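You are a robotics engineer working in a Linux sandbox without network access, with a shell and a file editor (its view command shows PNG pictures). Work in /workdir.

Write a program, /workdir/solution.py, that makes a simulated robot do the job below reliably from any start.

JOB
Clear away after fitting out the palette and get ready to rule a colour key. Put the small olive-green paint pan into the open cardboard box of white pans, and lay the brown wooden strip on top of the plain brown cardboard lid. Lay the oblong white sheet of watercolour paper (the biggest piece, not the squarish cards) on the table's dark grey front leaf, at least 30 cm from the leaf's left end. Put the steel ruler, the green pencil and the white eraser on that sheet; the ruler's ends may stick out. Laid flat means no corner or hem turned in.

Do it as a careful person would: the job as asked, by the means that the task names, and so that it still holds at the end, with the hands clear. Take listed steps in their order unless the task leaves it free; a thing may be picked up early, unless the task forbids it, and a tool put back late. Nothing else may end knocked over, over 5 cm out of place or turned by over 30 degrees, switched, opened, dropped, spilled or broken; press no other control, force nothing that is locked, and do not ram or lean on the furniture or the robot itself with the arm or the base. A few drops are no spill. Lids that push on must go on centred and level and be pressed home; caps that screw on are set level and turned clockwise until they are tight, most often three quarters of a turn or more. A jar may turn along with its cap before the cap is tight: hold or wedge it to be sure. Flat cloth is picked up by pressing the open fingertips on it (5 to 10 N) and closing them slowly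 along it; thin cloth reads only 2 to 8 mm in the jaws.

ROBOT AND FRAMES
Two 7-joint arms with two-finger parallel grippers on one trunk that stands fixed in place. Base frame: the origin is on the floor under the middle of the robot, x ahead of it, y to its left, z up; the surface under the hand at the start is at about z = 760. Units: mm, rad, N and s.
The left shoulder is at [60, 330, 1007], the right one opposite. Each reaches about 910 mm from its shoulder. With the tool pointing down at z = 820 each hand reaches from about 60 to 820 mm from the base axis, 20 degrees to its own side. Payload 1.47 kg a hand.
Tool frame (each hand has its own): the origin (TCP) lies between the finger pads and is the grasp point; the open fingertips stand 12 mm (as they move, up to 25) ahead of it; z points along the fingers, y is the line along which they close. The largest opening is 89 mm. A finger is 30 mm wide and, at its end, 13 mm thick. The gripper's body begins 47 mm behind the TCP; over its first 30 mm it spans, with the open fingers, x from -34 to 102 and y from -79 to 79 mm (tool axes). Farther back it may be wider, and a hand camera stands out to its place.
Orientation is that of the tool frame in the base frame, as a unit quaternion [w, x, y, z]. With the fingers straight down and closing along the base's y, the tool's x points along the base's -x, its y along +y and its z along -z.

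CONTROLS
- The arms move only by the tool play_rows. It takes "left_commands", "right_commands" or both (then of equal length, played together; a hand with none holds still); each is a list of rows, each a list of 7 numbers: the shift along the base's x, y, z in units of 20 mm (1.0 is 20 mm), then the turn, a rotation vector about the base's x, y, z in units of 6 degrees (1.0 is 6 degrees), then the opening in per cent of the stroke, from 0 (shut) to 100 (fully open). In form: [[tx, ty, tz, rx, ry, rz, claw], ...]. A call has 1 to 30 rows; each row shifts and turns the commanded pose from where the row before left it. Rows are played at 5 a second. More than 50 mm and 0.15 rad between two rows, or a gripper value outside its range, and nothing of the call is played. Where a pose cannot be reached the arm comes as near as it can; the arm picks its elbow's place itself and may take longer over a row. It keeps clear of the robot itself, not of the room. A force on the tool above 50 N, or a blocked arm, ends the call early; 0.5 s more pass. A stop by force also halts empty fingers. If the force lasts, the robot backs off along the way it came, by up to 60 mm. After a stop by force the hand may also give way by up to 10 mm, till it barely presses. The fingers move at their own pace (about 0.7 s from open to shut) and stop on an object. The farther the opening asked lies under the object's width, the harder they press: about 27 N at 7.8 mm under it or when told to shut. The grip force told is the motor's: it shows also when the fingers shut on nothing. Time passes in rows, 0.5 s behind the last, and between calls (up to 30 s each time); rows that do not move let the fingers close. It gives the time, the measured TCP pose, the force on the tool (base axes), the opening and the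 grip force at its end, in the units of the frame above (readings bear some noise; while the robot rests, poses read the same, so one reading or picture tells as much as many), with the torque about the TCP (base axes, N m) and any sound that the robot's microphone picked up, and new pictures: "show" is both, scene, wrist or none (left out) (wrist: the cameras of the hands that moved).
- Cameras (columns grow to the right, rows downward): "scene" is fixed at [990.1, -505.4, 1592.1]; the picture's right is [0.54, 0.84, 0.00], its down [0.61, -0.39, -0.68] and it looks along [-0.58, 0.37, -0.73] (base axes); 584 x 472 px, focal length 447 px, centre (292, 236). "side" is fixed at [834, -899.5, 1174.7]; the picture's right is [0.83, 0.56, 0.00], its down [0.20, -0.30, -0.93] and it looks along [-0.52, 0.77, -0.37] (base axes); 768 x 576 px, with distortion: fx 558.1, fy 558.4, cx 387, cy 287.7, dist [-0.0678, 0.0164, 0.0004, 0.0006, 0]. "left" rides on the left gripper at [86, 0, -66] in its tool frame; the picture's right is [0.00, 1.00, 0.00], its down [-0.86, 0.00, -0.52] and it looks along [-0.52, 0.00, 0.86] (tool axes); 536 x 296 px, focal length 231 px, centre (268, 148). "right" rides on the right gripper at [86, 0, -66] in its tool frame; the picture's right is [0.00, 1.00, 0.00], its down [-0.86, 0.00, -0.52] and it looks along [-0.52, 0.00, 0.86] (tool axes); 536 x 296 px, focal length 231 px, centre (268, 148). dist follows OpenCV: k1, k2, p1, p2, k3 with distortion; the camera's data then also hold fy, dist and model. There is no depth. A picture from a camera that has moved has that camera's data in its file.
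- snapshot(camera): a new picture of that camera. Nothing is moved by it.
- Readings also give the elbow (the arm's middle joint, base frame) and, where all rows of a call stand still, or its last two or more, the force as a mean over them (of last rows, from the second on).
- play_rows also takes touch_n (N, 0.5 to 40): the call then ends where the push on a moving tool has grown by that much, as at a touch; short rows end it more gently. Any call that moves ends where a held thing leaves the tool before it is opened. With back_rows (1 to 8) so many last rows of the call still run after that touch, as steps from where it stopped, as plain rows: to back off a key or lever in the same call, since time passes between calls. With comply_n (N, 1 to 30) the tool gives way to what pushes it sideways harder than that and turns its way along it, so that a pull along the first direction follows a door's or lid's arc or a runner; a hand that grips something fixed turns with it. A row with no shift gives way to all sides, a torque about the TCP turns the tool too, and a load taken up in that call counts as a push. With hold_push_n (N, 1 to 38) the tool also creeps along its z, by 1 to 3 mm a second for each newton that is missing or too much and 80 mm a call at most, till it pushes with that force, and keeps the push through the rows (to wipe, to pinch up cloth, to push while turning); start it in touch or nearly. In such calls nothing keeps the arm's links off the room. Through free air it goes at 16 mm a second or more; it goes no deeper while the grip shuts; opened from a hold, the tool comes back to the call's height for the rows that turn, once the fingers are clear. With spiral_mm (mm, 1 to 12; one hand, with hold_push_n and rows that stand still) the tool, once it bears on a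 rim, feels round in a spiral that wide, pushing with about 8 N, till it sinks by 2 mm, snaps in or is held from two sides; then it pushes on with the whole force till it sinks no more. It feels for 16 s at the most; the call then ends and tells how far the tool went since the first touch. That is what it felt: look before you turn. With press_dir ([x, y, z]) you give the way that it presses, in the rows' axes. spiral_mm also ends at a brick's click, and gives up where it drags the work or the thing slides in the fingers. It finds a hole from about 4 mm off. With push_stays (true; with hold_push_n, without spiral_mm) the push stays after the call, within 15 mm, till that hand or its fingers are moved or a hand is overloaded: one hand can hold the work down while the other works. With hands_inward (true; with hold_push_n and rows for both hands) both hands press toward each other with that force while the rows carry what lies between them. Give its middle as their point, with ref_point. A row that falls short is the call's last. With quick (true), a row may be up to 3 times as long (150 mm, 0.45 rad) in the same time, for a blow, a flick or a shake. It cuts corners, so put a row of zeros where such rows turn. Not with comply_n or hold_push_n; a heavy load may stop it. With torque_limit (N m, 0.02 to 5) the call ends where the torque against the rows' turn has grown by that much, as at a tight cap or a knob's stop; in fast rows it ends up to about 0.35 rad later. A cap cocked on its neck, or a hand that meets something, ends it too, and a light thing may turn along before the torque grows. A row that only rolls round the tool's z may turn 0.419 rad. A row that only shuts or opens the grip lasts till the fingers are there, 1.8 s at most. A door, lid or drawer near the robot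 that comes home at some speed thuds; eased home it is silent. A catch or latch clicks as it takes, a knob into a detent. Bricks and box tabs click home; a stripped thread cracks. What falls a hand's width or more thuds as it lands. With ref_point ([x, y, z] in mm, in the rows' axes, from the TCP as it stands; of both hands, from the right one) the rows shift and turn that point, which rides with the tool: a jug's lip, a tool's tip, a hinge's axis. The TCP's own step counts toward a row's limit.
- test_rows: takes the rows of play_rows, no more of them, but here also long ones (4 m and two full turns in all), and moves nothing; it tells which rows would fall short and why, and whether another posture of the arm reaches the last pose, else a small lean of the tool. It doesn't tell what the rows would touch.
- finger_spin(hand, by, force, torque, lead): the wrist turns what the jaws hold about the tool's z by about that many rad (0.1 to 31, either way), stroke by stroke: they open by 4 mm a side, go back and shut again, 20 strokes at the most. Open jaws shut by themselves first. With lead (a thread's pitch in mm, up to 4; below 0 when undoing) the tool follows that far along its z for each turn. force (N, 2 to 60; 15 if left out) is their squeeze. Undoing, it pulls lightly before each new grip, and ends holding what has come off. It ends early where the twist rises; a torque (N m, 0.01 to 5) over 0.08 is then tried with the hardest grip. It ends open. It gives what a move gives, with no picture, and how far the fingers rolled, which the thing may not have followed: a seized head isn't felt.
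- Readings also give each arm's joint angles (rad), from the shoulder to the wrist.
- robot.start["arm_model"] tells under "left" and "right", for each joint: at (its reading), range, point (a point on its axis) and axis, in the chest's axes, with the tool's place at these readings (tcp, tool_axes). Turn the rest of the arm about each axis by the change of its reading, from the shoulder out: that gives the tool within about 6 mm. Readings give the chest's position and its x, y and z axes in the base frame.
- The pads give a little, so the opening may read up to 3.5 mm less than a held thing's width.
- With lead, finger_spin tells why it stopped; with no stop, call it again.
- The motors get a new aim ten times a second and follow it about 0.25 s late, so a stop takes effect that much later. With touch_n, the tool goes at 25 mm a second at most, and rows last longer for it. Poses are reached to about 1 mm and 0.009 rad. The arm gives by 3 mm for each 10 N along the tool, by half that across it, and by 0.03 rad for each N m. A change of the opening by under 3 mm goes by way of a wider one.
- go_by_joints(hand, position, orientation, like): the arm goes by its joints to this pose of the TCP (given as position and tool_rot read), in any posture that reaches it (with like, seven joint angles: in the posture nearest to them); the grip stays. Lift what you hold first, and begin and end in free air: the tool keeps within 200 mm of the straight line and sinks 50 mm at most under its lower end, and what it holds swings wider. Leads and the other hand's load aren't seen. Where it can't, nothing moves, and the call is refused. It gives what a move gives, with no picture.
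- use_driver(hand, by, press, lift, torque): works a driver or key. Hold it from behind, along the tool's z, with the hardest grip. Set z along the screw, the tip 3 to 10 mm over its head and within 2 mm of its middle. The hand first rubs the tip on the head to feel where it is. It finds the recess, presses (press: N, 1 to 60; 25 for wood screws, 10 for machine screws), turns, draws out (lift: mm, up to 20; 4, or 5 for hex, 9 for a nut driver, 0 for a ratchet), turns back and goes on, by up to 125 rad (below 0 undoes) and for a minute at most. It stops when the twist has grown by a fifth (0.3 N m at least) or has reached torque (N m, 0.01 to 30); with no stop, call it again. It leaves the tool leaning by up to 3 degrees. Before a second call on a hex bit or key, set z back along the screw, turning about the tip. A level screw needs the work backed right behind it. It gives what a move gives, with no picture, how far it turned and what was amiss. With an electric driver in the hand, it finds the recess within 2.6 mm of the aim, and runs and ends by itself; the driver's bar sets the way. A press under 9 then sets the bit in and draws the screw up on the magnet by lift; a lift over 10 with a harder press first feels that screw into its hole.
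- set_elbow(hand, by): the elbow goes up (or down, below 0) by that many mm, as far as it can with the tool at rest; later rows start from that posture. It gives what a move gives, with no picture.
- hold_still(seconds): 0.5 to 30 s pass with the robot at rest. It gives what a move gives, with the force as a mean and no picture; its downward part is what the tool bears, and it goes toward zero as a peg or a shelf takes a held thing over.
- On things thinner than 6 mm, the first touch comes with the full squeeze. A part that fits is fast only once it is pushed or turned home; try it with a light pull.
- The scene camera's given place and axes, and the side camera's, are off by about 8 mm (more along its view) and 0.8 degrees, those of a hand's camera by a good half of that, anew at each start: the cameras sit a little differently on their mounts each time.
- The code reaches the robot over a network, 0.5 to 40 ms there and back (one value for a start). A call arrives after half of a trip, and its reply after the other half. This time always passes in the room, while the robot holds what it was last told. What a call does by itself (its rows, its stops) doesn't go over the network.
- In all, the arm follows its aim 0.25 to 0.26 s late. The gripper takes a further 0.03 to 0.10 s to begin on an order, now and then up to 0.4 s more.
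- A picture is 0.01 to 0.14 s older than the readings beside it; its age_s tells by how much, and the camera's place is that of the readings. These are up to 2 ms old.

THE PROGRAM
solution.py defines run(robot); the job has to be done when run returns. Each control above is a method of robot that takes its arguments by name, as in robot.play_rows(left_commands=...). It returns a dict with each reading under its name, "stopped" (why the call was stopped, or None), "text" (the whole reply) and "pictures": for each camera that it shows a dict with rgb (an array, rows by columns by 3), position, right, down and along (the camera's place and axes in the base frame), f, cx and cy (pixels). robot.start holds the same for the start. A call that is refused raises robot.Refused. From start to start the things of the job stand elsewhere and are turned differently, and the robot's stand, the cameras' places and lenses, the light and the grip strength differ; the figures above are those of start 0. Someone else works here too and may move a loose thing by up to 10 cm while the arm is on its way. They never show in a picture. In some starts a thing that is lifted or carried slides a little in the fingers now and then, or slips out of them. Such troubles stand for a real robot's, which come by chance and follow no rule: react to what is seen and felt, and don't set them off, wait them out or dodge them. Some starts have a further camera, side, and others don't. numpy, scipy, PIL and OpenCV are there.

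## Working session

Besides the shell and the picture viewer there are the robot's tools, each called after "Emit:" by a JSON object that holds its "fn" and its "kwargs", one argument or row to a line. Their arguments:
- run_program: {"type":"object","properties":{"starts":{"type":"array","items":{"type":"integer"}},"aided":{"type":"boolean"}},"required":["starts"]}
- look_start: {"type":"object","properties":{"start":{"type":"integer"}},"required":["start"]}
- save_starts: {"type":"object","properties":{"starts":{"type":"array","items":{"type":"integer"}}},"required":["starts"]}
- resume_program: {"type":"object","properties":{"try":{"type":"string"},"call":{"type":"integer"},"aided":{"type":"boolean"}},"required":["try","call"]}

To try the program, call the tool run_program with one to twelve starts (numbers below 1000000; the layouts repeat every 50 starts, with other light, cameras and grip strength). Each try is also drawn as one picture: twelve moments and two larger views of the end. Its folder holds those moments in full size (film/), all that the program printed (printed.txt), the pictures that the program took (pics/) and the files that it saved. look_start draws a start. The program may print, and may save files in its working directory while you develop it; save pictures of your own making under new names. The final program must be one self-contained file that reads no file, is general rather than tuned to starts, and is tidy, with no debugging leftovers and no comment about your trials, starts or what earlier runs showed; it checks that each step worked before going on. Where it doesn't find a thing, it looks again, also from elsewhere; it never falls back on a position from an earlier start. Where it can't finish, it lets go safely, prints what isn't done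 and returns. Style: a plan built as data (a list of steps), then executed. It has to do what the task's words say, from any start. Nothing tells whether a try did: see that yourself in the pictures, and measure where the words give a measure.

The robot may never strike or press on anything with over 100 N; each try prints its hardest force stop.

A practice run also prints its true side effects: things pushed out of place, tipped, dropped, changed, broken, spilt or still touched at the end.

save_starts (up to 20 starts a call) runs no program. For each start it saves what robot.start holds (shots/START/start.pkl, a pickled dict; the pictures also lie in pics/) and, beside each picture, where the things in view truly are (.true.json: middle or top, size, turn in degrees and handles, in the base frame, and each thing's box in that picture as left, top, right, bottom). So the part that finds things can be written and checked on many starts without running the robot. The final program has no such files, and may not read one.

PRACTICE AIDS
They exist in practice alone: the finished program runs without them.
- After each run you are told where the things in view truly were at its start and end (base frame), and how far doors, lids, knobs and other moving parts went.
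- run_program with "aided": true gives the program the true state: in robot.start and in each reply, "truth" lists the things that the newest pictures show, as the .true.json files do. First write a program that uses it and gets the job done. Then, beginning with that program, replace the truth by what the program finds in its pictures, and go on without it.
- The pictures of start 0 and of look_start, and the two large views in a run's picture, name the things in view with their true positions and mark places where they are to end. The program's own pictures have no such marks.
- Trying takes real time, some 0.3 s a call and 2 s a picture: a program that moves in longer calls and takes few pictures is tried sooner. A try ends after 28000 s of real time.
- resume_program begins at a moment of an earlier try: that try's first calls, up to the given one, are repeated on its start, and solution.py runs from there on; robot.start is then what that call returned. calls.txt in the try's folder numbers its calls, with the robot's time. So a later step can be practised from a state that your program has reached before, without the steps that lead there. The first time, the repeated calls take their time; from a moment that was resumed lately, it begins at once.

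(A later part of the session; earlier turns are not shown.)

```bash
cd /workdir && cat src/plan.py src/dev.py
```

```text
# ------------------------------------------------------------------ steps
# A step can look at its things, tell from what was seen whether it holds, and be done.

def shortfall(room, wanted=20):
    return float((np.maximum(0, wanted - np.asarray(room)) ** 2).sum()) / 100


@dataclass(frozen=True)
class PutOn:
    """Lays a thing on a support, wholly within an area of that size about the support's middle."""
    thing: Kind
    support: Kind
    area: tuple
    beside: tuple = ()        # what is on the support by then
    turns: tuple = (0.0,)     # angles to the support at which it may be laid

    def __str__(self):
        return f"{self.thing.name} on the {self.support.name}"

    def look(self, bench):
        bench.locate(self.support)
        bench.locate(self.thing)

    def margins(self, bench, pose):
        """How far the thing at that pose stays inside the area's ends and sides."""
        support = bench.poses[self.support]
        return np.divide(self.area, 2) - abs((pose.corners(self.thing.size) - support.xy) @ support.axes.T).max(0)

    def holds(self, bench):
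        pose = bench.poses[self.thing]
        under = bench.in_the_way(pose.points(self.thing.size, 4), -2.5, but=[self.thing])
        return self.margins(bench, pose).min() > 0 and not set(under) & set(self.beside)

    def targets(self, bench):
        """For each turn, the place with most room to the area's edges and to other things."""
        support, but = bench.poses[self.support], [self.thing, self.support]

        def cost(spot):
            return (shortfall(self.margins(bench, spot)) + shortfall(bench.room(spot.points(self.thing.size), but))
                    + 100 * (self.margins(bench, spot).min() < 0) + np.linalg.norm(spot.xy - support.xy) / 200)

        spots = [min((support.offset(along, across, turn, self.support.height)
                      for along in (0, -25, 25) for across in range(-50, 51, 2)), key=cost) for turn in self.turns]
        return [(cost(spot), spot) for spot in spots]

    def do(self, bench):
        targets = self.targets(bench)
        needed = min(targets, key=lambda target: target[0])[1].points(self.thing.size)
        for kind in bench.in_the_way(needed, 3, but=[self.thing, self.support]):
            bench.locate(kind)
            if kind in GRIPPABLE and kind in bench.in_the_way(needed, 3, but=[]):
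                return lay_aside(bench, kind, bench.poses[self.support].points(self.area))
        transfer(bench, self.thing, targets, self.support)


class PutIn(PutOn):
    """Lays a thing into an open box, where what is in it leaves room below the rim."""

    def __str__(self):
        return f"{self.thing.name} in the {self.support.name}"

    def holds(self, bench):
        rim = bench.poses[self.support].z + self.support.height
        return super().holds(bench) and bench.poses[self.thing].z + self.thing.height / 2 < rim

    def spots(self, box, high, level, snag_cost):
        """For each turn, the place where thing and fingers keep farthest from walls and high parts."""
        taken = np.array([FINGER[0], self.thing.width + 2 * FINGER[1] + 8])

        def cost(spot):
            crowded = np.exp(-np.maximum(spot.gap(taken, high), 0) / 6).sum() / 60
            walled = shortfall(-box.gap(self.area, spot.corners(taken)).max(), 8) * 10
            return crowded + walled + np.linalg.norm(spot.xy - box.xy) / 12 + snag_cost(spot.xy)

        shifts = list(itertools.product(range(-24, 25, 3), repeat=2))
        spots = [min((box.offset(*shift, turn, level - box.z) for shift in shifts), key=cost) for turn in self.turns]
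        return [(cost(spot), spot) for spot in spots]

    def targets(self, bench):
        box = bench.locate(self.support)
        level = bench.level_at(self.thing, box)
        high = high_parts([bench.latest, bench.look_aside(1), bench.look_aside(-1)], self.support, box, level + 3)
        return self.spots(box, high, level, bench.snag_cost)


@dataclass(frozen=True)
class SlideOntoLeaf:
    """Slides a flat thing onto the leaf, after laying aside what is in its way."""
    thing: Kind
    from_left_end: float
    then: tuple               # the steps that follow on it, whose areas are cleared as well

    def __str__(self):
        return f"{self.thing.name} on the {LEAF.name}"

    def look(self, bench):
        bench.locate(self.thing)

    def holds(self, bench):
        allowed = bench.leaf.offset(-self.from_left_end / 2)
        corners = bench.poses[self.thing].corners(self.thing.size)
        return allowed.gap(LEAF.size - (self.from_left_end, 0), corners).max() < -10

    def needed(self, bench, target, but=None):
        """The ground of the slide, and that of the following steps but for one thing's own."""
        origin = bench.poses[self.thing]
        path = origin.swept(self.thing.size, target, wrap(target.angle - origin.angle, np.pi))
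        return np.concatenate([path] + [target.points(step.area) for step in self.then if step.thing is not but])

    def in_the_way(self, bench, target):
        return [kind for kind, pose in bench.poses.items() if kind is not self.thing
                and pose.gap(kind.size, self.needed(bench, target, kind)).min() < 12]

    def target(self, bench):
        """The place on the leaf, ahead of the thing or to the left of that, with least in the way."""
        ahead = bench.leaf.axes[0] @ (bench.poses[self.thing].xy - bench.leaf.xy)
        limit = LEAF.length / 2 - self.from_left_end - self.thing.length / 2 - 45
        places = [bench.leaf.offset(min(ahead + shift, limit)) for shift in (0, 25, 50, 75)]
        return min(places, key=lambda at: sum(1 if kind in GRIPPABLE else 10 for kind in self.in_the_way(bench, at)))

    def do(self, bench):
        for step in self.then:
            bench.locate(step.thing)
        target = self.target(bench)
        for kind in GRIPPABLE:
            if kind in self.in_the_way(bench, target):
                lay_aside(bench, kind, self.needed(bench, target))
        bench.locate(self.thing)
        blocking = self.in_the_way(bench, target)
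        if blocking:
            raise Trouble(f"the {blocking[0].name} is in the way")
        drag(bench, self.thing, target)


ON_THE_SHEET = (
    PutOn(RULER, SHEET, area=(365, 54)),
    PutOn(PENCIL, SHEET, area=(178, 122), beside=(RULER,)),
    PutOn(ERASER, SHEET, area=(174, 120), beside=(RULER, PENCIL)),
)
PLAN = [
    PutIn(PAN, BOX, area=(110, 96), turns=(0.0, np.pi / 2)),
    PutOn(STRIP, LID, area=(117, 103), turns=(0.7, -0.7, 0.55, -0.55, 0.85, -0.85)),
    SlideOntoLeaf(SHEET, from_left_end=300, then=ON_THE_SHEET),
    *ON_THE_SHEET,
]
TRIES = 12      # for each step


def execute(plan, bench, seen):
    """Works on the first step that is not seen to hold, till a whole round finds nothing to do."""
    def first_open():
        return next((step for step in plan if step not in seen or not step.holds(bench)), None)

    tries, tries_before = Counter(), -1
    while sum(tries.values()) > tries_before:
        tries_before = sum(tries.values())
        seen.clear()
        while (step := first_open()) is not None:
            try:
                seen.discard(step)
                step.look(bench)
                seen.add(step)
                if step is not first_open():
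                    continue
                if tries[step] < TRIES:
                    seen.discard(step)
                    step.do(bench)
            except Trouble as trouble:
                print(f"{step}: {trouble}")
            tries[step] += 1
            if tries[step] > TRIES:
                return


def run(robot):
    bench, seen = Bench(robot), set()
    for job in (bench.take_stock, lambda: execute(PLAN, bench, seen), lambda: bench.use(None)):
        try:
            job()
        except (Trouble, robot.Refused) as trouble:
            print(trouble)
    undone = [str(step) for step in PLAN if step not in seen or not step.holds(bench)]
    print("Not done: " + "; ".join(undone) if undone else "All done.")
# ---- development logging
import pickle, time
_LOG=[]; _SHOTS=[]; _R=[None]
def _say(*a):
    _LOG.append(('%6.1f '%_R[0].get('t',0) if _R[0] else '')+' '.join(str(v) for v in a))
def _f(p): return '(%.1f %.1f %.1f° z%.0f)'%(p.x,p.y,np.degrees(p.angle),p.z)
def _s(s): return '[%.1f %.1f %.1f h%.0f l%.0f]'%(s.x,s.y,s.z,np.degrees(s.heading),np.degrees(s.lean))
_print=print
def print(*a):
    _say('PRINT',*a); _print('%.0f'%_R[0]['t'] if _R[0] else '',*a)
_init=Shot.__init__
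def _shot_init(self,picture,mount,hidden):
    _init(self,picture,mount,hidden); self.n=len(_SHOTS); _SHOTS.append((dict(picture),hidden,self))
Shot.__init__=_shot_init
def _wrap(owner,name,after):
    f=owner[name] if isinstance(owner,dict) else getattr(owner,name)
    def g(*a,**k):
        t=time.process_time(); r=f(*a,**k); after(r,time.process_time()-t,*a,**k); return r
    owner.__setitem__(name,g) if isinstance(owner,dict) else setattr(owner,name,g)
_play=Hand.play
def _p(self,rows,**k):
    try: return _play(self,rows,**k)
    finally:
        r=_R[0]=self.reading
        if k or r['stopped'] or self.grip<80: _say('    play',self.side[0],len(rows),k or '',_s(self.here()),'o%.1f/%.0f ff%.0f fz%.1f'%(self.read('opening'),self.grip,self.read('finger_force'),self.read('contact_force')[2]),str(r['stopped'] or '')[:90])
Hand.play=_p
_SIGHTS=[]
def _sight(r,t,self,kind,shots,level,bounds,cell):
    _SIGHTS.append((kind.name,[s.n for s in shots],level,bounds,cell,[(s,p.x,p.y,p.angle) for s,p in r]))
    _say('sight',kind.name,'#%s'%shots[-1].n,'%.1fs'%t,*['%.2f%s'%(s,_f(p)) for s,p in r[:2]])
_wrap(Bench,'sight',_sight)
_wrap(globals(),'find_leaf',lambda r,t,*a:_say('leaf',_f(r),'%.1fs'%t))
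_wrap(globals(),'plan_transfer',lambda w,t,b,k,ts:_say('transfer',k.name,w.hand.side,'open %.0f off %.0f'%(w.opening,w.offset),_s(w.pick),_s(w.place),_f(w.target),'%.1fs'%t))
_wrap(Hand,'feel_down',lambda r,t,*a,**k:_say('  touch',r if r is None else round(r,1)))
_wrap(Hand,'reaches',lambda r,t,*a:r or _say('  unreachable'))
_HIGH=[]
_wrap(globals(),'high_parts',lambda r,t,shots,kind,pose,above:(_HIGH.append(([s.n for s in shots],(pose.x,pose.y,pose.angle,pose.z),above)),_say('high',len(r))))
def _outl(r,t,shot,kind,pose): _say('  outline',kind.name,'#%d'%shot.n,'n',int((~np.isnan(r)).sum()),'%.2f'%np.nanmean(np.r_[r,0.3]))
_wrap(globals(),'outline_in',_outl)
_run=run
def run(robot):
    try: _run(robot)
    finally:
        open('log.txt','w').write('\n'.join(_LOG)+'\n')
        pickle.dump(dict(shots=[(p,h,s.mount,s.leaf_colour) for p,h,s in _SHOTS],sights=_SIGHTS,high=_HIGH),open('shots.pkl','wb'))
_wrap(Bench,'triangulate',lambda r,t,*a:_say('triangulated',_f(r),'%.1f'%r.z))
```

Emit:
{"fn": "run_program", "kwargs": {
  "starts": [0,3,4,5,2,12]
}}

```text
start 0: the program ran to its end; ended at 371 s after 211 calls; force stops 0; side effects: none; picture: runs/013_start0/film.png
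truly, at the start (base frame, mm): full pan middle [394.0, -537.0, 765.0], turned 43.0 degrees; cardboard box middle [585.0, -336.0, 779.0], turned -177.0 degrees; wooden strip middle [589.0, -223.0, 767.0], turned 17.0 degrees; cardboard box lid middle [644.0, -117.0, 772.0], turned 101.0 degrees; watercolour paper sheet middle [695.0, 200.0, 760.0]; table front leaf top [391.0, -150.0, 760.0], turned -90.0 degrees; steel ruler middle [560.0, 200.0, 761.0], turned -90.0 degrees; pencil middle [392.0, 413.0, 764.0], turned -104.0 degrees; eraser middle [355.0, 125.0, 766.0], turned -74.0 degrees; full pan middle [554.0, -307.0, 789.0], turned -84.0 degrees; half pan middle [550.0, -295.0, 779.0], turned -86.0 degrees; half pan middle [569.0, -292.0, 779.0], turned -86.0 degrees; full pan middle [548.0, -303.0, 769.0], turned -178.0 degrees; full pan middle [560.0, -319.0, 779.0], turned -176.0 degrees; full pan middle [597.0, -294.0, 789.0], turned -85.0 degrees; full pan middle [594.0, -292.0, 779.0], turned -86.0 degrees
truly, at the end (base frame, mm): full pan middle [577.0, -345.0, 789.0], turned 93.0 degrees; cardboard box middle [585.0, -336.0, 779.0], turned -177.0 degrees; wooden strip middle [646.0, -116.0, 787.0], turned 42.0 degrees; cardboard box lid middle [644.0, -117.0, 772.0], turned 101.0 degrees; watercolour paper sheet middle [391.0, 198.0, 760.0]; table front leaf top [391.0, -150.0, 760.0], turned -90.0 degrees; steel ruler middle [390.0, 201.0, 762.0], turned -90.0 degrees; pencil middle [425.0, 201.0, 764.0], turned 90.0 degrees; eraser middle [352.0, 173.0, 766.0], turned -90.0 degrees; full pan middle [553.0, -373.0, 769.0], turned -175.0 degrees; sponge middle [606.0, 477.0, 776.0]; full pan middle [559.0, -351.0, 779.0], turned -176.0 degrees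; full pan middle [576.0, -372.0, 769.0], turned -175.0 degrees; full pan middle [550.0, -338.0, 769.0], turned -178.0 degrees; full pan middle [583.0, -353.0, 779.0], turned -176.0 degrees; full pan middle [554.0, -307.0, 789.0], turned -84.0 degrees
truly, parts that move: kitchen scale tare button slides from 0 (shut) to 2 (open) mm: -0 at the start, -0 to -0 on the way, -0 at the end; mixing flap turns from 0 (shut) to 184 (open) degrees: 184 at the start, 184 to 184 on the way, 184 at the end; paper tin lid turns from 0 (shut) to 150 (open) degrees: -0 at the start, -0 to -0 on the way, -0 at the end
280 pencil on the sheet: the sheet is no longer where it was seen
371 All done.

start 3: the program ran to its end; ended at 446 s after 259 calls; force stops 0; side effects: none; picture: runs/013_start3/film.png
truly, at the start (base frame, mm): full pan middle [490.0, -289.0, 765.0], turned 29.0 degrees; cardboard box middle [684.0, -448.0, 779.0], turned 177.0 degrees; wooden strip middle [627.0, -122.0, 767.0], turned -82.0 degrees; cardboard box lid middle [740.0, -130.0, 772.0], turned -90.0 degrees; watercolour paper sheet middle [745.0, 150.0, 760.0]; table front leaf top [441.0, -200.0, 760.0], turned -90.0 degrees; steel ruler middle [632.0, 118.0, 762.0], turned -88.0 degrees; pencil middle [410.0, 9.0, 764.0], turned -52.0 degrees; eraser middle [462.0, 329.0, 766.0], turned 8.0 degrees; full pan middle [656.0, -416.0, 789.0], turned -90.0 degrees; full pan middle [661.0, -428.0, 779.0], turned 178.0 degrees; half pan middle [673.0, -403.0, 779.0], turned -92.0 degrees; full pan middle [657.0, -460.0, 779.0], turned 178.0 degrees; full pan middle [700.0, -407.0, 789.0], turned -91.0 degrees; full pan middle [685.0, -432.0, 779.0], turned 179.0 degrees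; full pan middle [648.0, -482.0, 769.0], turned 179.0 degrees
truly, at the end (base frame, mm): full pan middle [672.0, -457.0, 789.0], turned 88.0 degrees; cardboard box middle [684.0, -448.0, 779.0], turned 177.0 degrees; wooden strip middle [742.0, -131.0, 787.0], turned -149.0 degrees; cardboard box lid middle [740.0, -130.0, 772.0], turned -90.0 degrees; watercolour paper sheet middle [447.0, 225.0, 760.0]; table front leaf top [441.0, -200.0, 760.0], turned -90.0 degrees; steel ruler middle [449.0, 225.0, 762.0], turned -83.0 degrees; pencil middle [410.0, 220.0, 764.0], turned -83.0 degrees; eraser middle [486.0, 231.0, 766.0], turned -83.0 degrees; kitchen scale tare button middle [614.0, 495.0, 779.0], slid to -0.0 (shut 0.0, open 2.0); full pan middle [648.0, -482.0, 769.0], turned 179.0 degrees; full pan middle [657.0, -460.0, 779.0], turned 178.0 degrees; full pan middle [656.0, -416.0, 789.0], turned -90.0 degrees; sponge middle [656.0, 427.0, 776.0]; full pan middle [661.0, -428.0, 779.0], turned 178.0 degrees; full pan middle [681.0, -464.0, 779.0], turned 178.0 degrees
truly, parts that move: kitchen scale tare button slides from 0 (shut) to 2 (open) mm: -0 at the start, -0 to -0 on the way, -0 at the end; paper tin lid turns from 0 (shut) to 150 (open) degrees: -0 at the start, -0 to -0 on the way, -0 at the end
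152 sheet on the front leaf: the left arm fell short
188 sheet on the front leaf: the left arm fell short
218 sheet on the front leaf: the ruler slipped out of the fingers
446 All done.

start 4: the program ran to its end; ended at 289 s after 152 calls; force stops 0; side effects: none; picture: runs/013_start4/film.png
truly, at the start (base frame, mm): full pan middle [522.0, -160.0, 765.0], turned -172.0 degrees; cardboard box middle [675.0, -419.0, 779.0], turned 3.0 degrees; wooden strip middle [620.0, -159.0, 767.0], turned -3.0 degrees; cardboard box lid middle [670.0, -55.0, 772.0], turned -146.0 degrees; watercolour paper sheet middle [695.0, 200.0, 760.0]; table front leaf top [391.0, -150.0, 760.0], turned -90.0 degrees; steel ruler middle [539.0, 369.0, 761.0], turned 1.0 degrees; pencil middle [469.0, 7.0, 764.0], turned 50.0 degrees; eraser middle [326.0, 326.0, 766.0], turned 15.0 degrees; half pan middle [642.0, -403.0, 789.0], turned 88.0 degrees; full pan middle [637.0, -390.0, 779.0], turned 4.0 degrees; full pan middle [646.0, -423.0, 789.0], turned 96.0 degrees; full pan middle [640.0, -386.0, 769.0], turned 8.0 degrees; full pan middle [658.0, -403.0, 779.0], turned 4.0 degrees; full pan middle [663.0, -385.0, 769.0], turned 6.0 degrees; half pan middle [658.0, -442.0, 789.0], turned 5.0 degrees
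truly, at the end (base frame, mm): full pan middle [692.0, -403.0, 789.0], turned 94.0 degrees; cardboard box middle [675.0, -419.0, 779.0], turned 3.0 degrees; wooden strip middle [670.0, -55.0, 787.0], turned -16.0 degrees; cardboard box lid middle [670.0, -55.0, 772.0], turned -146.0 degrees; watercolour paper sheet middle [397.0, 199.0, 760.0]; table front leaf top [391.0, -150.0, 760.0], turned -90.0 degrees; steel ruler middle [398.0, 199.0, 762.0], turned -91.0 degrees; pencil middle [358.0, 200.0, 764.0], turned 89.0 degrees; eraser middle [431.0, 199.0, 766.0], turned 89.0 degrees; sponge middle [606.0, 477.0, 776.0]; full pan middle [646.0, -423.0, 789.0], turned 96.0 degrees; half pan middle [642.0, -403.0, 789.0], turned 88.0 degrees; half pan middle [658.0, -442.0, 789.0], turned 5.0 degrees; full pan middle [637.0, -390.0, 779.0], turned 4.0 degrees; full pan middle [666.0, -462.0, 789.0], turned 95.0 degrees; half pan middle [659.0, -434.0, 779.0], turned 4.0 degrees
truly, parts that move: kitchen scale tare button slides from 0 (shut) to 2 (open) mm: -0 at the start, -0 to -0 on the way, -0 at the end; paper tin lid turns from 0 (shut) to 150 (open) degrees: -0 at the start, -0 to -0 on the way, -0 at the end
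289 All done.

start 5: the program ran to its end; ended at 326 s after 187 calls; force stops 0; side effects: none; picture: runs/013_start5/film.png
truly, at the start (base frame, mm): full pan middle [487.0, -346.0, 765.0], turned -17.0 degrees; cardboard box middle [647.0, -286.0, 779.0], turned -112.0 degrees; wooden strip middle [633.0, -144.0, 767.0], turned -99.0 degrees; cardboard box lid middle [740.0, -80.0, 772.0], turned -90.0 degrees; watercolour paper sheet middle [745.0, 200.0, 760.0]; table front leaf top [441.0, -150.0, 760.0], turned -90.0 degrees; steel ruler middle [601.0, 377.0, 761.0], turned 11.0 degrees; pencil middle [457.0, 67.0, 764.0], turned 22.0 degrees; eraser middle [324.0, 57.0, 766.0], turned 103.0 degrees; full pan middle [613.0, -258.0, 789.0], turned -20.0 degrees; half pan middle [600.0, -282.0, 779.0], turned -21.0 degrees; full pan middle [610.0, -259.0, 779.0], turned -21.0 degrees; half pan middle [595.0, -301.0, 779.0], turned -21.0 degrees; full pan middle [607.0, -302.0, 789.0], turned -19.0 degrees; half pan middle [634.0, -259.0, 789.0], turned -109.0 degrees; full pan middle [625.0, -241.0, 769.0], turned -111.0 degrees
truly, at the end (base frame, mm): full pan middle [656.0, -305.0, 789.0], turned -21.0 degrees; cardboard box middle [647.0, -286.0, 779.0], turned -111.0 degrees; wooden strip middle [742.0, -79.0, 787.0], turned -149.0 degrees; cardboard box lid middle [740.0, -80.0, 772.0], turned -90.0 degrees; watercolour paper sheet middle [436.0, 201.0, 760.0]; table front leaf top [441.0, -150.0, 760.0], turned -90.0 degrees; steel ruler middle [438.0, 203.0, 762.0], turned -89.0 degrees; pencil middle [397.0, 202.0, 764.0], turned -90.0 degrees; eraser middle [474.0, 226.0, 766.0], turned 89.0 degrees; sponge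 middle [656.0, 477.0, 776.0]; half pan middle [595.0, -301.0, 779.0], turned -21.0 degrees; full pan middle [607.0, -302.0, 789.0], turned -19.0 degrees; half pan middle [600.0, -282.0, 779.0], turned -21.0 degrees; full pan middle [621.0, -302.0, 779.0], turned -111.0 degrees; full pan middle [650.0, -315.0, 779.0], turned -111.0 degrees; full pan middle [613.0, -258.0, 789.0], turned -20.0 degrees
truly, parts that move: kitchen scale tare button slides from 0 (shut) to 2 (open) mm: -0 at the start, -0 to -0 on the way, -0 at the end; paper tin lid turns from 0 (shut) to 150 (open) degrees: -0 at the start, -0 to -0 on the way, -0 at the end
326 All done.

start 2: the program ran to its end; ended at 332 s after 180 calls; force stops 0; side effects: none; picture: runs/013_start2/film.png
truly, at the start (base frame, mm): full pan middle [480.0, -230.0, 765.0], turned 130.0 degrees; cardboard box middle [698.0, -369.0, 779.0], turned 146.0 degrees; wooden strip middle [700.0, -230.0, 767.0], turned 107.0 degrees; cardboard box lid middle [740.0, -80.0, 772.0], turned -90.0 degrees; watercolour paper sheet middle [745.0, 200.0, 760.0]; table front leaf top [441.0, -150.0, 760.0], turned -90.0 degrees; steel ruler middle [646.0, 222.0, 761.0], turned -84.0 degrees; pencil middle [525.0, 199.0, 764.0], turned -110.0 degrees; eraser middle [543.0, 309.0, 766.0], turned 176.0 degrees; sponge middle [656.0, 477.0, 776.0]; full pan middle [691.0, -327.0, 789.0], turned -122.0 degrees; half pan middle [695.0, -315.0, 779.0], turned -124.0 degrees; full pan middle [650.0, -379.0, 769.0], turned 147.0 degrees; full pan middle [669.0, -365.0, 779.0], turned 146.0 degrees; full pan middle [688.0, -340.0, 779.0], turned 146.0 degrees; kitchen scale tare button middle [614.0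, 545.0, 779.0], slid to -0.0 (shut 0.0, open 2.0)
truly, at the end (base frame, mm): full pan middle [680.0, -374.0, 789.0], turned 55.0 degrees; cardboard box middle [698.0, -369.0, 779.0], turned 146.0 degrees; wooden strip middle [740.0, -81.0, 787.0], turned -149.0 degrees; cardboard box lid middle [740.0, -80.0, 772.0], turned -90.0 degrees; watercolour paper sheet middle [441.0, 198.0, 760.0]; table front leaf top [441.0, -150.0, 760.0], turned -90.0 degrees; steel ruler middle [446.0, 195.0, 762.0], turned -90.0 degrees; pencil middle [408.0, 200.0, 764.0], turned 90.0 degrees; eraser middle [483.0, 225.0, 766.0], turned 90.0 degrees; sponge middle [656.0, 477.0, 776.0]; full pan middle [650.0, -379.0, 769.0], turned 147.0 degrees; full pan middle [669.0, -392.0, 769.0], turned 147.0 degrees; full pan middle [669.0, -365.0, 779.0], turned 146.0 degrees; full pan middle [687.0, -381.0, 779.0], turned 146.0 degrees; full pan middle [688.0, -405.0, 769.0], turned 148.0 degrees; half pan middle [714.0, -404.0, 789.0], turned -131.0 degrees
truly, parts that move: kitchen scale tare button slides from 0 (shut) to 2 (open) mm: -0 at the start, -0 to -0 on the way, -0 at the end; paper tin lid turns from 0 (shut) to 150 (open) degrees: -0 at the start, -0 to -0 on the way, -0 at the end
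332 All done.

start 12: the program ran to its end; ended at 426 s after 175 calls; force stops 0; side effects: none; picture: runs/013_start12/film.png
truly, at the start (base frame, mm): full pan middle [512.0, -17.0, 765.0], turned 34.0 degrees; cardboard box middle [698.0, -195.0, 779.0], turned -148.0 degrees; wooden strip middle [699.0, -11.0, 767.0], turned 103.0 degrees; cardboard box lid middle [790.0, -30.0, 772.0], turned -90.0 degrees; watercolour paper sheet middle [795.0, 250.0, 760.0]; table front leaf top [491.0, -100.0, 760.0], turned -90.0 degrees; steel ruler middle [644.0, 212.0, 761.0], turned -100.0 degrees; pencil middle [488.0, 467.0, 764.0], turned 43.0 degrees; eraser middle [509.0, 347.0, 766.0], turned -44.0 degrees; half pan middle [647.0, -175.0, 779.0], turned -58.0 degrees; full pan middle [656.0, -184.0, 789.0], turned -56.0 degrees; half pan middle [663.0, -164.0, 779.0], turned -58.0 degrees; full pan middle [667.0, -192.0, 779.0], turned -148.0 degrees; full pan middle [688.0, -152.0, 789.0], turned -57.0 degrees; full pan middle [669.0, -214.0, 769.0], turned -149.0 degrees; full pan middle [690.0, -181.0, 779.0], turned -147.0 degrees
truly, at the end (base frame, mm): full pan middle [512.0, -17.0, 765.0], turned 34.0 degrees; cardboard box middle [698.0, -195.0, 779.0], turned -148.0 degrees; wooden strip middle [699.0, -11.0, 767.0], turned 103.0 degrees; cardboard box lid middle [790.0, -30.0, 772.0], turned -90.0 degrees; watercolour paper sheet middle [795.0, 250.0, 760.0]; table front leaf top [491.0, -100.0, 760.0], turned -90.0 degrees; steel ruler middle [644.0, 212.0, 761.0], turned -100.0 degrees; pencil middle [488.0, 467.0, 764.0], turned 43.0 degrees; eraser middle [509.0, 347.0, 766.0], turned -44.0 degrees; kitchen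 scale tare button middle [664.0, 595.0, 779.0], slid to -0.0 (shut 0.0, open 2.0); sponge middle [706.0, 527.0, 776.0]
truly, parts that move: kitchen scale tare button slides from 0 (shut) to 2 (open) mm: -0 at the start, -0 to -0 on the way, -0 at the end
71 olive pan in the box of pans: the olive pan is not to be seen
100 olive pan in the box of pans: the olive pan is not to be seen
129 olive pan in the box of pans: the olive pan is not to be seen
156 olive pan in the box of pans: the olive pan is not to be seen
184 olive pan in the box of pans: the olive pan is not to be seen
213 olive pan in the box of pans: the olive pan is not to be seen
242 olive pan in the box of pans: the olive pan is not to be seen
271 olive pan in the box of pans: the olive pan is not to be seen
301 olive pan in the box of pans: the olive pan is not to be seen
333 olive pan in the box of pans: the olive pan is not to be seen
362 olive pan in the box of pans: the olive pan is not to be seen
391 olive pan in the box of pans: the olive pan is not to be seen
421 olive pan in the box of pans: the olive pan is not to be seen
426 Not done: olive pan in the box of pans; wooden strip on the cardboard lid; sheet on the front leaf; ruler on the sheet; pencil on the sheet; eraser on the sheet
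```

```bash
cd /workdir && head -40 runs/013_start12/log.txt; echo; grep -n -B14 -A3 "fell short" runs/013_start3/log.txt | head -80; echo; grep -n -B12 -A6 "no longer" runs/013_start0/log.txt; cat tools/shots.py tools/lib.py
```

```text
leaf (491.0 20.3 90.0° z760) 1.8s
sight box of pans #9 5.2s 0.51(698.0 -195.5 122.1° z760) 0.51(698.1 -195.5 121.9° z760)
sight cardboard lid #9 1.5s 0.76(789.7 -30.5 0.1° z760) 0.76(789.8 -30.6 0.3° z760)
sight sheet #9 3.2s 0.65(794.9 249.0 92.1° z760) 0.20(770.6 671.5 55.4° z760)
sight ruler #9 3.5s 0.71(643.4 211.3 80.3° z760) 0.35(759.7 48.3 171.1° z760)
sight pencil #9 1.6s 0.45(486.8 464.9 43.0° z760) 0.19(487.5 465.0 43.3° z760)
sight wooden strip #9 1.4s 0.83(699.1 -11.7 102.9° z760) 0.83(699.0 -11.8 102.8° z760)
sight eraser #9 2.7s 0.84(508.7 346.1 136.0° z760) 0.84(508.7 346.1 135.9° z760)
sight olive pan #9 1.3s 0.70(512.1 -17.3 -55.8° z760) 0.70(512.2 -17.4 124.9° z760)
  45.2 sight box of pans #10 0.9s 0.51(697.2 -194.6 121.4° z760) 0.50(697.1 -194.8 121.2° z760)
  45.2   outline box of pans #10 n 64 0.70
  48.7 sight olive pan #11 0.3s 0.20(511.6 -18.5 118.8° z760) 0.20(511.6 -18.5 118.8° z760)
  51.4 sight olive pan #12 0.4s 0.24(512.1 -17.7 123.4° z760) 0.24(512.1 -17.7 123.4° z760)
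  51.4 sight olive pan #11 0.2s 0.20(511.6 -18.3 118.8° z760) 0.20(511.6 -18.3 118.8° z760)
  51.4 sight olive pan #11 0.2s 0.20(511.6 -18.3 118.8° z760) 0.20(511.6 -18.3 118.8° z760)
  51.4 sight olive pan #20 2.0s 0.61(512.3 -17.1 123.8° z760) 0.61(512.3 -17.1 123.8° z760)
  70.9 sight olive pan #21 0.2s 0.22(516.1 -20.9 70.7° z760) 0.22(513.3 -17.7 109.6° z760)
  70.9 sight olive pan #21 0.2s 0.22(516.1 -20.9 70.7° z760) 0.22(513.3 -17.7 109.6° z760)
  70.9 sight olive pan #21 0.2s 0.22(516.1 -20.9 70.7° z760) 0.22(513.3 -17.7 109.6° z760)
  70.9 PRINT olive pan in the box of pans: the olive pan is not to be seen
  74.2 sight box of pans #22 0.8s 0.50(697.3 -194.8 121.4° z760) 0.50(697.5 -194.9 121.4° z760)
  74.2   outline box of pans #22 n 64 0.71
  77.5 sight olive pan #23 0.2s 0.27(511.4 -16.7 127.2° z760) 0.27(511.5 -16.6 -52.3° z760)
  80.2 sight olive pan #24 0.4s 0.28(512.1 -17.1 -55.8° z760) 0.28(512.2 -16.9 -56.1° z760)
  80.2 sight olive pan #23 0.3s 0.27(511.5 -16.7 -52.3° z760) 0.27(511.5 -16.7 126.8° z760)
  80.2 sight olive pan #23 0.2s 0.26(510.7 -17.4 120.7° z760) 0.24(511.5 -18.7 118.4° z760)
  80.2 sight olive pan #32 2.0s 0.60(512.6 -17.4 -55.8° z760) 0.60(512.6 -17.4 124.9° z760)
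 100.0 sight olive pan #33 0.2s 0.24(513.9 -17.7 110.0° z760) 0.24(513.9 -17.7 110.0° z760)
 100.0 sight olive pan #33 0.2s 0.24(513.9 -17.7 110.0° z760) 0.24(513.9 -17.7 110.0° z760)
 100.0 sight olive pan #33 0.1s 0.24(513.9 -17.7 110.0° z760) 0.24(513.9 -17.7 110.0° z760)
 100.0 PRINT olive pan in the box of pans: the olive pan is not to be seen
 103.2 sight box of pans #34 0.8s 0.51(697.4 -194.8 122.1° z760) 0.50(697.5 -194.8 121.9° z760)
 103.2   outline box of pans #34 n 64 0.71
 106.6 sight olive pan #35 0.3s 0.22(511.5 -18.4 118.8° z760) 0.22(511.5 -18.4 118.8° z760)
 109.3 sight olive pan #36 0.3s 0.22(511.7 -17.3 123.0° z760) 0.22(511.7 -17.3 123.0° z760)
 109.3 sight olive pan #35 0.2s 0.25(512.6 -17.2 -70.3° z760) 0.22(511.8 -17.8 -49.3° z760)
 109.3 sight olive pan #35 0.2s 0.25(512.6 -17.2 -70.3° z760) 0.22(511.8 -17.8 -49.3° z760)
 109.3 sight olive pan #44 1.7s 0.60(512.3 -17.1 -55.8° z760) 0.60(512.3 -17.4 123.8° z760)
 128.6 sight olive pan #45 0.2s 0.23(516.1 -20.9 71.0° z760) 0.23(516.1 -20.9 71.4° z760)
 128.6 sight olive pan #45 0.1s 0.25(513.6 -17.1 110.0° z760) 0.25(513.6 -17.1 110.0° z760)

67- 127.0 transfer ruler left open 44 off 0 [632.7 117.6 786.7 h-88 l15] [382.0 -201.7 786.7 h-90 l15] (382.0 -201.7 90.0° z760) 0.6s
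68- 131.3     play l 12  [631.8 116.9 811.3 h-88 l15] o43.9/44 ff0 fz0.1 
69- 131.3   outline ruler #28 n 22 0.71
70- 134.3     play l 15 {'touch_n': 3.0} [633.6 116.9 786.8 h-88 l15] o43.9/44 ff0 fz-0.1 stopped in row 12 (left hand): the force on the tool changed by as much as was asked; the 
71- 134.3   touch 0.1
72- 135.0     play l 1  [633.6 116.8 786.8 h-88 l15] o43.9/44 ff0 fz-0.1 
73- 136.5     play l 3  [634.0 116.6 788.1 h-88 l15] o29.8/22 ff27 fz2.4 
74- 140.3     play l 18  [395.3 -184.1 834.6 h-90 l15] o29.8/22 ff28 fz0.2 
75- 144.1     play l 16  [632.9 118.5 834.7 h-88 l15] o29.8/22 ff27 fz-0.6 
76- 148.1     play l 21 {'touch_n': 3.0} [633.4 116.8 788.2 h-88 l15] o29.8/22 ff27 fz0.6 stopped in row 18 (left hand): the force on the tool changed by as much as was asked; the 
77- 148.1   touch 1.5
78- 148.8     play l 1  [633.3 117.0 788.7 h-88 l15] o29.8/22 ff28 fz-0.5 
79- 150.2     play l 3  [633.3 116.9 788.9 h-88 l15] o37.2/37 ff0 fz-0.2 
80- 151.5     play l 4  [633.2 117.0 836.0 h-88 l15] o37.2/37 ff0 fz0.1 
81: 151.5 PRINT sheet on the front leaf: the left arm fell short
82- 153.9 sight sheet #29 0.7s 0.81(746.2 150.6 91.8° z760) 0.81(746.1 150.6 91.8° z760)
83- 153.9   outline sheet #29 n 64 0.79
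84- 156.6 sight ruler #30 0.7s 0.57(634.4 118.2 92.3° z760) 0.32(639.0 -15.4 92.3° z760)
--
90- 163.1 transfer ruler left open 44 off 0 [634.4 118.2 786.7 h-88 l15] [382.0 -201.7 786.7 h-90 l15] (382.0 -201.7 90.0° z760) 0.4s
91- 167.3     play l 12  [635.2 117.6 811.0 h-88 l15] o43.9/44 ff0 fz0.5 
92- 167.3   outline ruler #33 n 22 0.67
93- 170.6     play l 15 {'touch_n': 3.0} [634.0 118.8 786.8 h-88 l15] o43.9/44 ff0 fz1.4 stopped in row 13 (left hand): the force on the tool changed by as much as was asked; the 
94- 170.6   touch 0.1
95- 171.3     play l 1  [634.0 118.8 786.8 h-88 l15] o43.9/44 ff0 fz0.0 
96- 173.1     play l 3  [634.0 118.3 788.1 h-87 l15] o29.8/22 ff28 fz3.0 
97- 176.9     play l 18  [396.8 -183.7 833.4 h-90 l15] o29.8/22 ff28 fz-0.9 
98- 180.6     play l 16  [634.2 118.9 836.6 h-88 l15] o29.8/22 ff27 fz-1.4 
99- 184.7     play l 21 {'touch_n': 3.0} [635.0 118.0 788.0 h-88 l15] o29.8/22 ff27 fz0.5 stopped in row 18 (left hand): the force on the tool changed by as much as was asked; the 
100- 184.7   touch 1.3
101- 185.4     play l 1  [635.0 118.1 788.7 h-88 l15] o29.8/22 ff27 fz-0.7 
102- 186.9     play l 3  [635.1 118.1 788.8 h-88 l15] o36.8/37 ff0 fz-0.4 
103- 188.3     play l 4  [634.3 118.4 835.3 h-88 l15] o36.8/37 ff0 fz0.2 
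104: 188.3 PRINT sheet on the front leaf: the left arm fell short
105- 190.8 sight sheet #34 0.9s 0.81(746.3 150.7 91.9° z760) 0.81(746.4 150.6 91.9° z760)
106- 190.8   outline sheet #34 n 64 0.78
107- 193.7 sight ruler #35 0.9s 0.59(636.1 117.0 91.7° z760) 0.32(638.8 -16.0 91.3° z760)

169- 269.1     play l 16 {'touch_n': 3.0} [430.9 196.5 786.2 h-91 l-0] o18.8/19 ff0 fz0.5 stopped in row 13 (left hand): the force on the tool changed by as much as was asked; the 
170- 269.1   touch 0.8
171- 269.9     play l 1  [431.1 195.2 786.4 h-91 l-0] o18.8/19 ff1 fz1.6 
172- 271.4     play l 3  [430.4 195.1 786.0 h-91 l-0] o7.4/0 ff18 fz1.9 
173- 272.7     play l 4  [427.5 200.1 810.4 h-90 l0] o7.4/0 ff18 fz-0.6 
174- 272.7   outline sheet #47 n 22 0.40
175- 274.1     play l 4  [429.3 194.4 810.0 h-91 l0] o7.4/0 ff18 fz0.2 
176- 276.8     play l 15 {'touch_n': 3.0} [429.6 196.5 786.3 h-91 l-0] o7.4/0 ff18 fz0.2 stopped in row 11 (left hand): the force on the tool changed by as much as was asked; the 
177- 276.8   touch 0.9
178- 277.5     play l 1  [429.6 196.4 786.3 h-91 l-0] o7.4/0 ff18 fz-0.4 
179- 278.8     play l 3  [429.7 196.4 786.6 h-91 l-0] o14.4/14 ff0 fz0.8 
180- 280.1     play l 4  [430.9 195.6 836.4 h-91 l-0] o14.4/14 ff0 fz0.6 
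181: 280.1 PRINT pencil on the sheet: the sheet is no longer where it was seen
182- 282.1 sight sheet #48 0.6s 0.55(391.7 197.9 89.3° z760) 0.21(376.5 192.1 74.7° z760)
183- 282.1   outline sheet #48 n 64 0.73
184- 282.1 sight pencil #48 0.2s 0.70(426.6 195.2 87.8° z760) 0.26(426.6 202.3 267.5° z760)
185- 282.1   outline pencil #48 n 64 0.63
186- 282.1 sight sheet #48 0.6s 0.55(391.7 198.3 89.3° z760) 0.47(394.2 197.3 92.4° z760)
187- 282.1   outline sheet #48 n 64 0.73
from lib import *
ims=[]
for a in sys.argv[2:]:
    f,ns=a.split(':'); S,d=runshots(f)
    for n in ns.split(','):
        s=S[int(n)]; im=np.ascontiguousarray(s.rgb[...,::-1]).copy()
        cs,_=cv2.findContours(np.uint8(s.clear<0.5),cv2.RETR_LIST,cv2.CHAIN_APPROX_SIMPLE); cv2.drawContours(im,cs,-1,(255,0,255),1)
        for name,sh,level,b,c,fits in d['sights']:
            if sh==[int(n)%len(S)] and fits:
                k=KIND[name]; P=Pose(*fits[0][1:]).corners(k.size); uv=s.pixels(np.c_[P,[level+k.height]*4])
                for q in uv: cv2.circle(im,tuple(map(int,q.round())),2,(0,0,255),-1)
        cv2.putText(im,f[4:]+' '+n,(5,16),0,.5,(0,255,255),1); ims.append(im)
c=int(sys.argv[1])
while len(ims)%c: ims.append(ims[0]*0)
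cv2.imwrite('/workdir/pics/m.png',np.vstack([np.hstack(ims[i:i+c]) for i in range(0,len(ims),c)]))
import pickle,glob,time,sys,os
import numpy as np
np.set_printoptions(precision=2,suppress=True,linewidth=200)
def load():
    g={'__name__':'__main__'}
    for p in ('head','things','cam','see','find','hand','bench','work','plan'): exec(compile(open(f'/workdir/src/{p}.py').read(),p,'exec'),g)
    return g
G=load(); globals().update({k:v for k,v in G.items() if not k.startswith('__')})
KIND={k.name:k for k in THINGS}
def datasets():
    for f in sorted(glob.glob('/workdir/runs/00[789]*/data.pkl')):
        yield f.split('/')[-2], pickle.load(open(f,'rb'))
def fingers(p,o=88.8):
    A=np.array([p[k] for k in('right','down','along')]); c=np.array([[0,1,0],[-.857,0,-.515],[-.515,0,.857]])
    R=A.T@c; at=np.array(p['position'])-R@[86,0,-66]; half,tip=o/2,fingertip(o)
    f=np.array([(x,half+y,tip+z) for x in(-15,15) for y,z in((-1,0),(7,0),(14,-17),(28,-60),(-2,-60))])
    return [(f*(1,s,1))@R.T+at for s in(1,-1)]
def prep(name,d):
    M=pickle.load(open('/workdir/mounts.pkl','rb'))[name]; S=[];C=[]; ch=ColourChart()
    for p in d['survey']:
        s=Shot(p,M[p['cam']],fingers(p)); ch.balance(s); S.append(s)
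    for p in d['close']:
        s=Shot(p,M[p['cam']],fingers(p)); ch.balance(s); s.tag=p['tag']; C.append(s)
    return S,C
def runshots(folder):
    d=pickle.load(open(glob.glob(f'/workdir/runs/{folder}')[0]+'/shots.pkl','rb')); S=[]
    for p,h,m,l in d['shots']:
        s=Shot(p,m,h); s.leaf_colour=l; s.rgb=p['rgb']; S.append(s)
    return S,d
def show(v,gain=100):
    im=np.exp(v.colour@np.linalg.inv(TopView.OPPONENT).T)*gain*v.seen[...,None]
    return np.ascontiguousarray(np.clip(im,0,255).astype(np.uint8)[::-1,::-1,::-1])
def tp(t):
    if 'corners' in t:
        C=np.array(t['corners'])[:,:2]; e=C[1]-C[0]+C[2]-C[3]; return Pose(*C.mean(0),np.arctan2(e[1],e[0]))
    return Pose(*t['centre'][:2],np.radians(t['yaw']+(90 if t['size'][0]<t['size'][1] else 0)))
```

View /workdir/runs/013_start12/film.png

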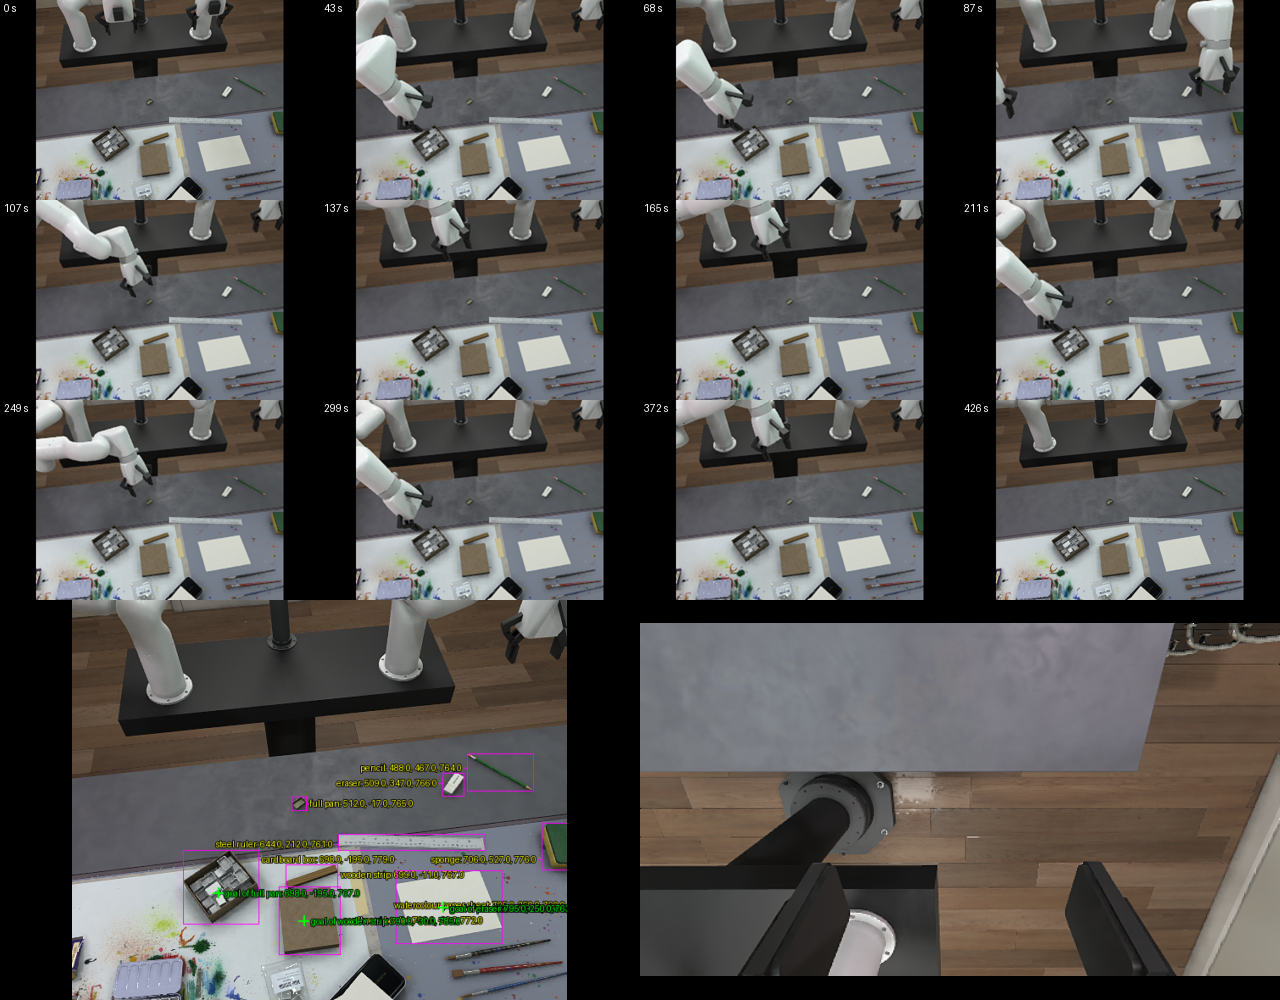

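```bash
cd /workdir/tools && python3 shots.py 2 013_start12:11,12,21,23 013_start0:47,48
```

```text
(no output)
```

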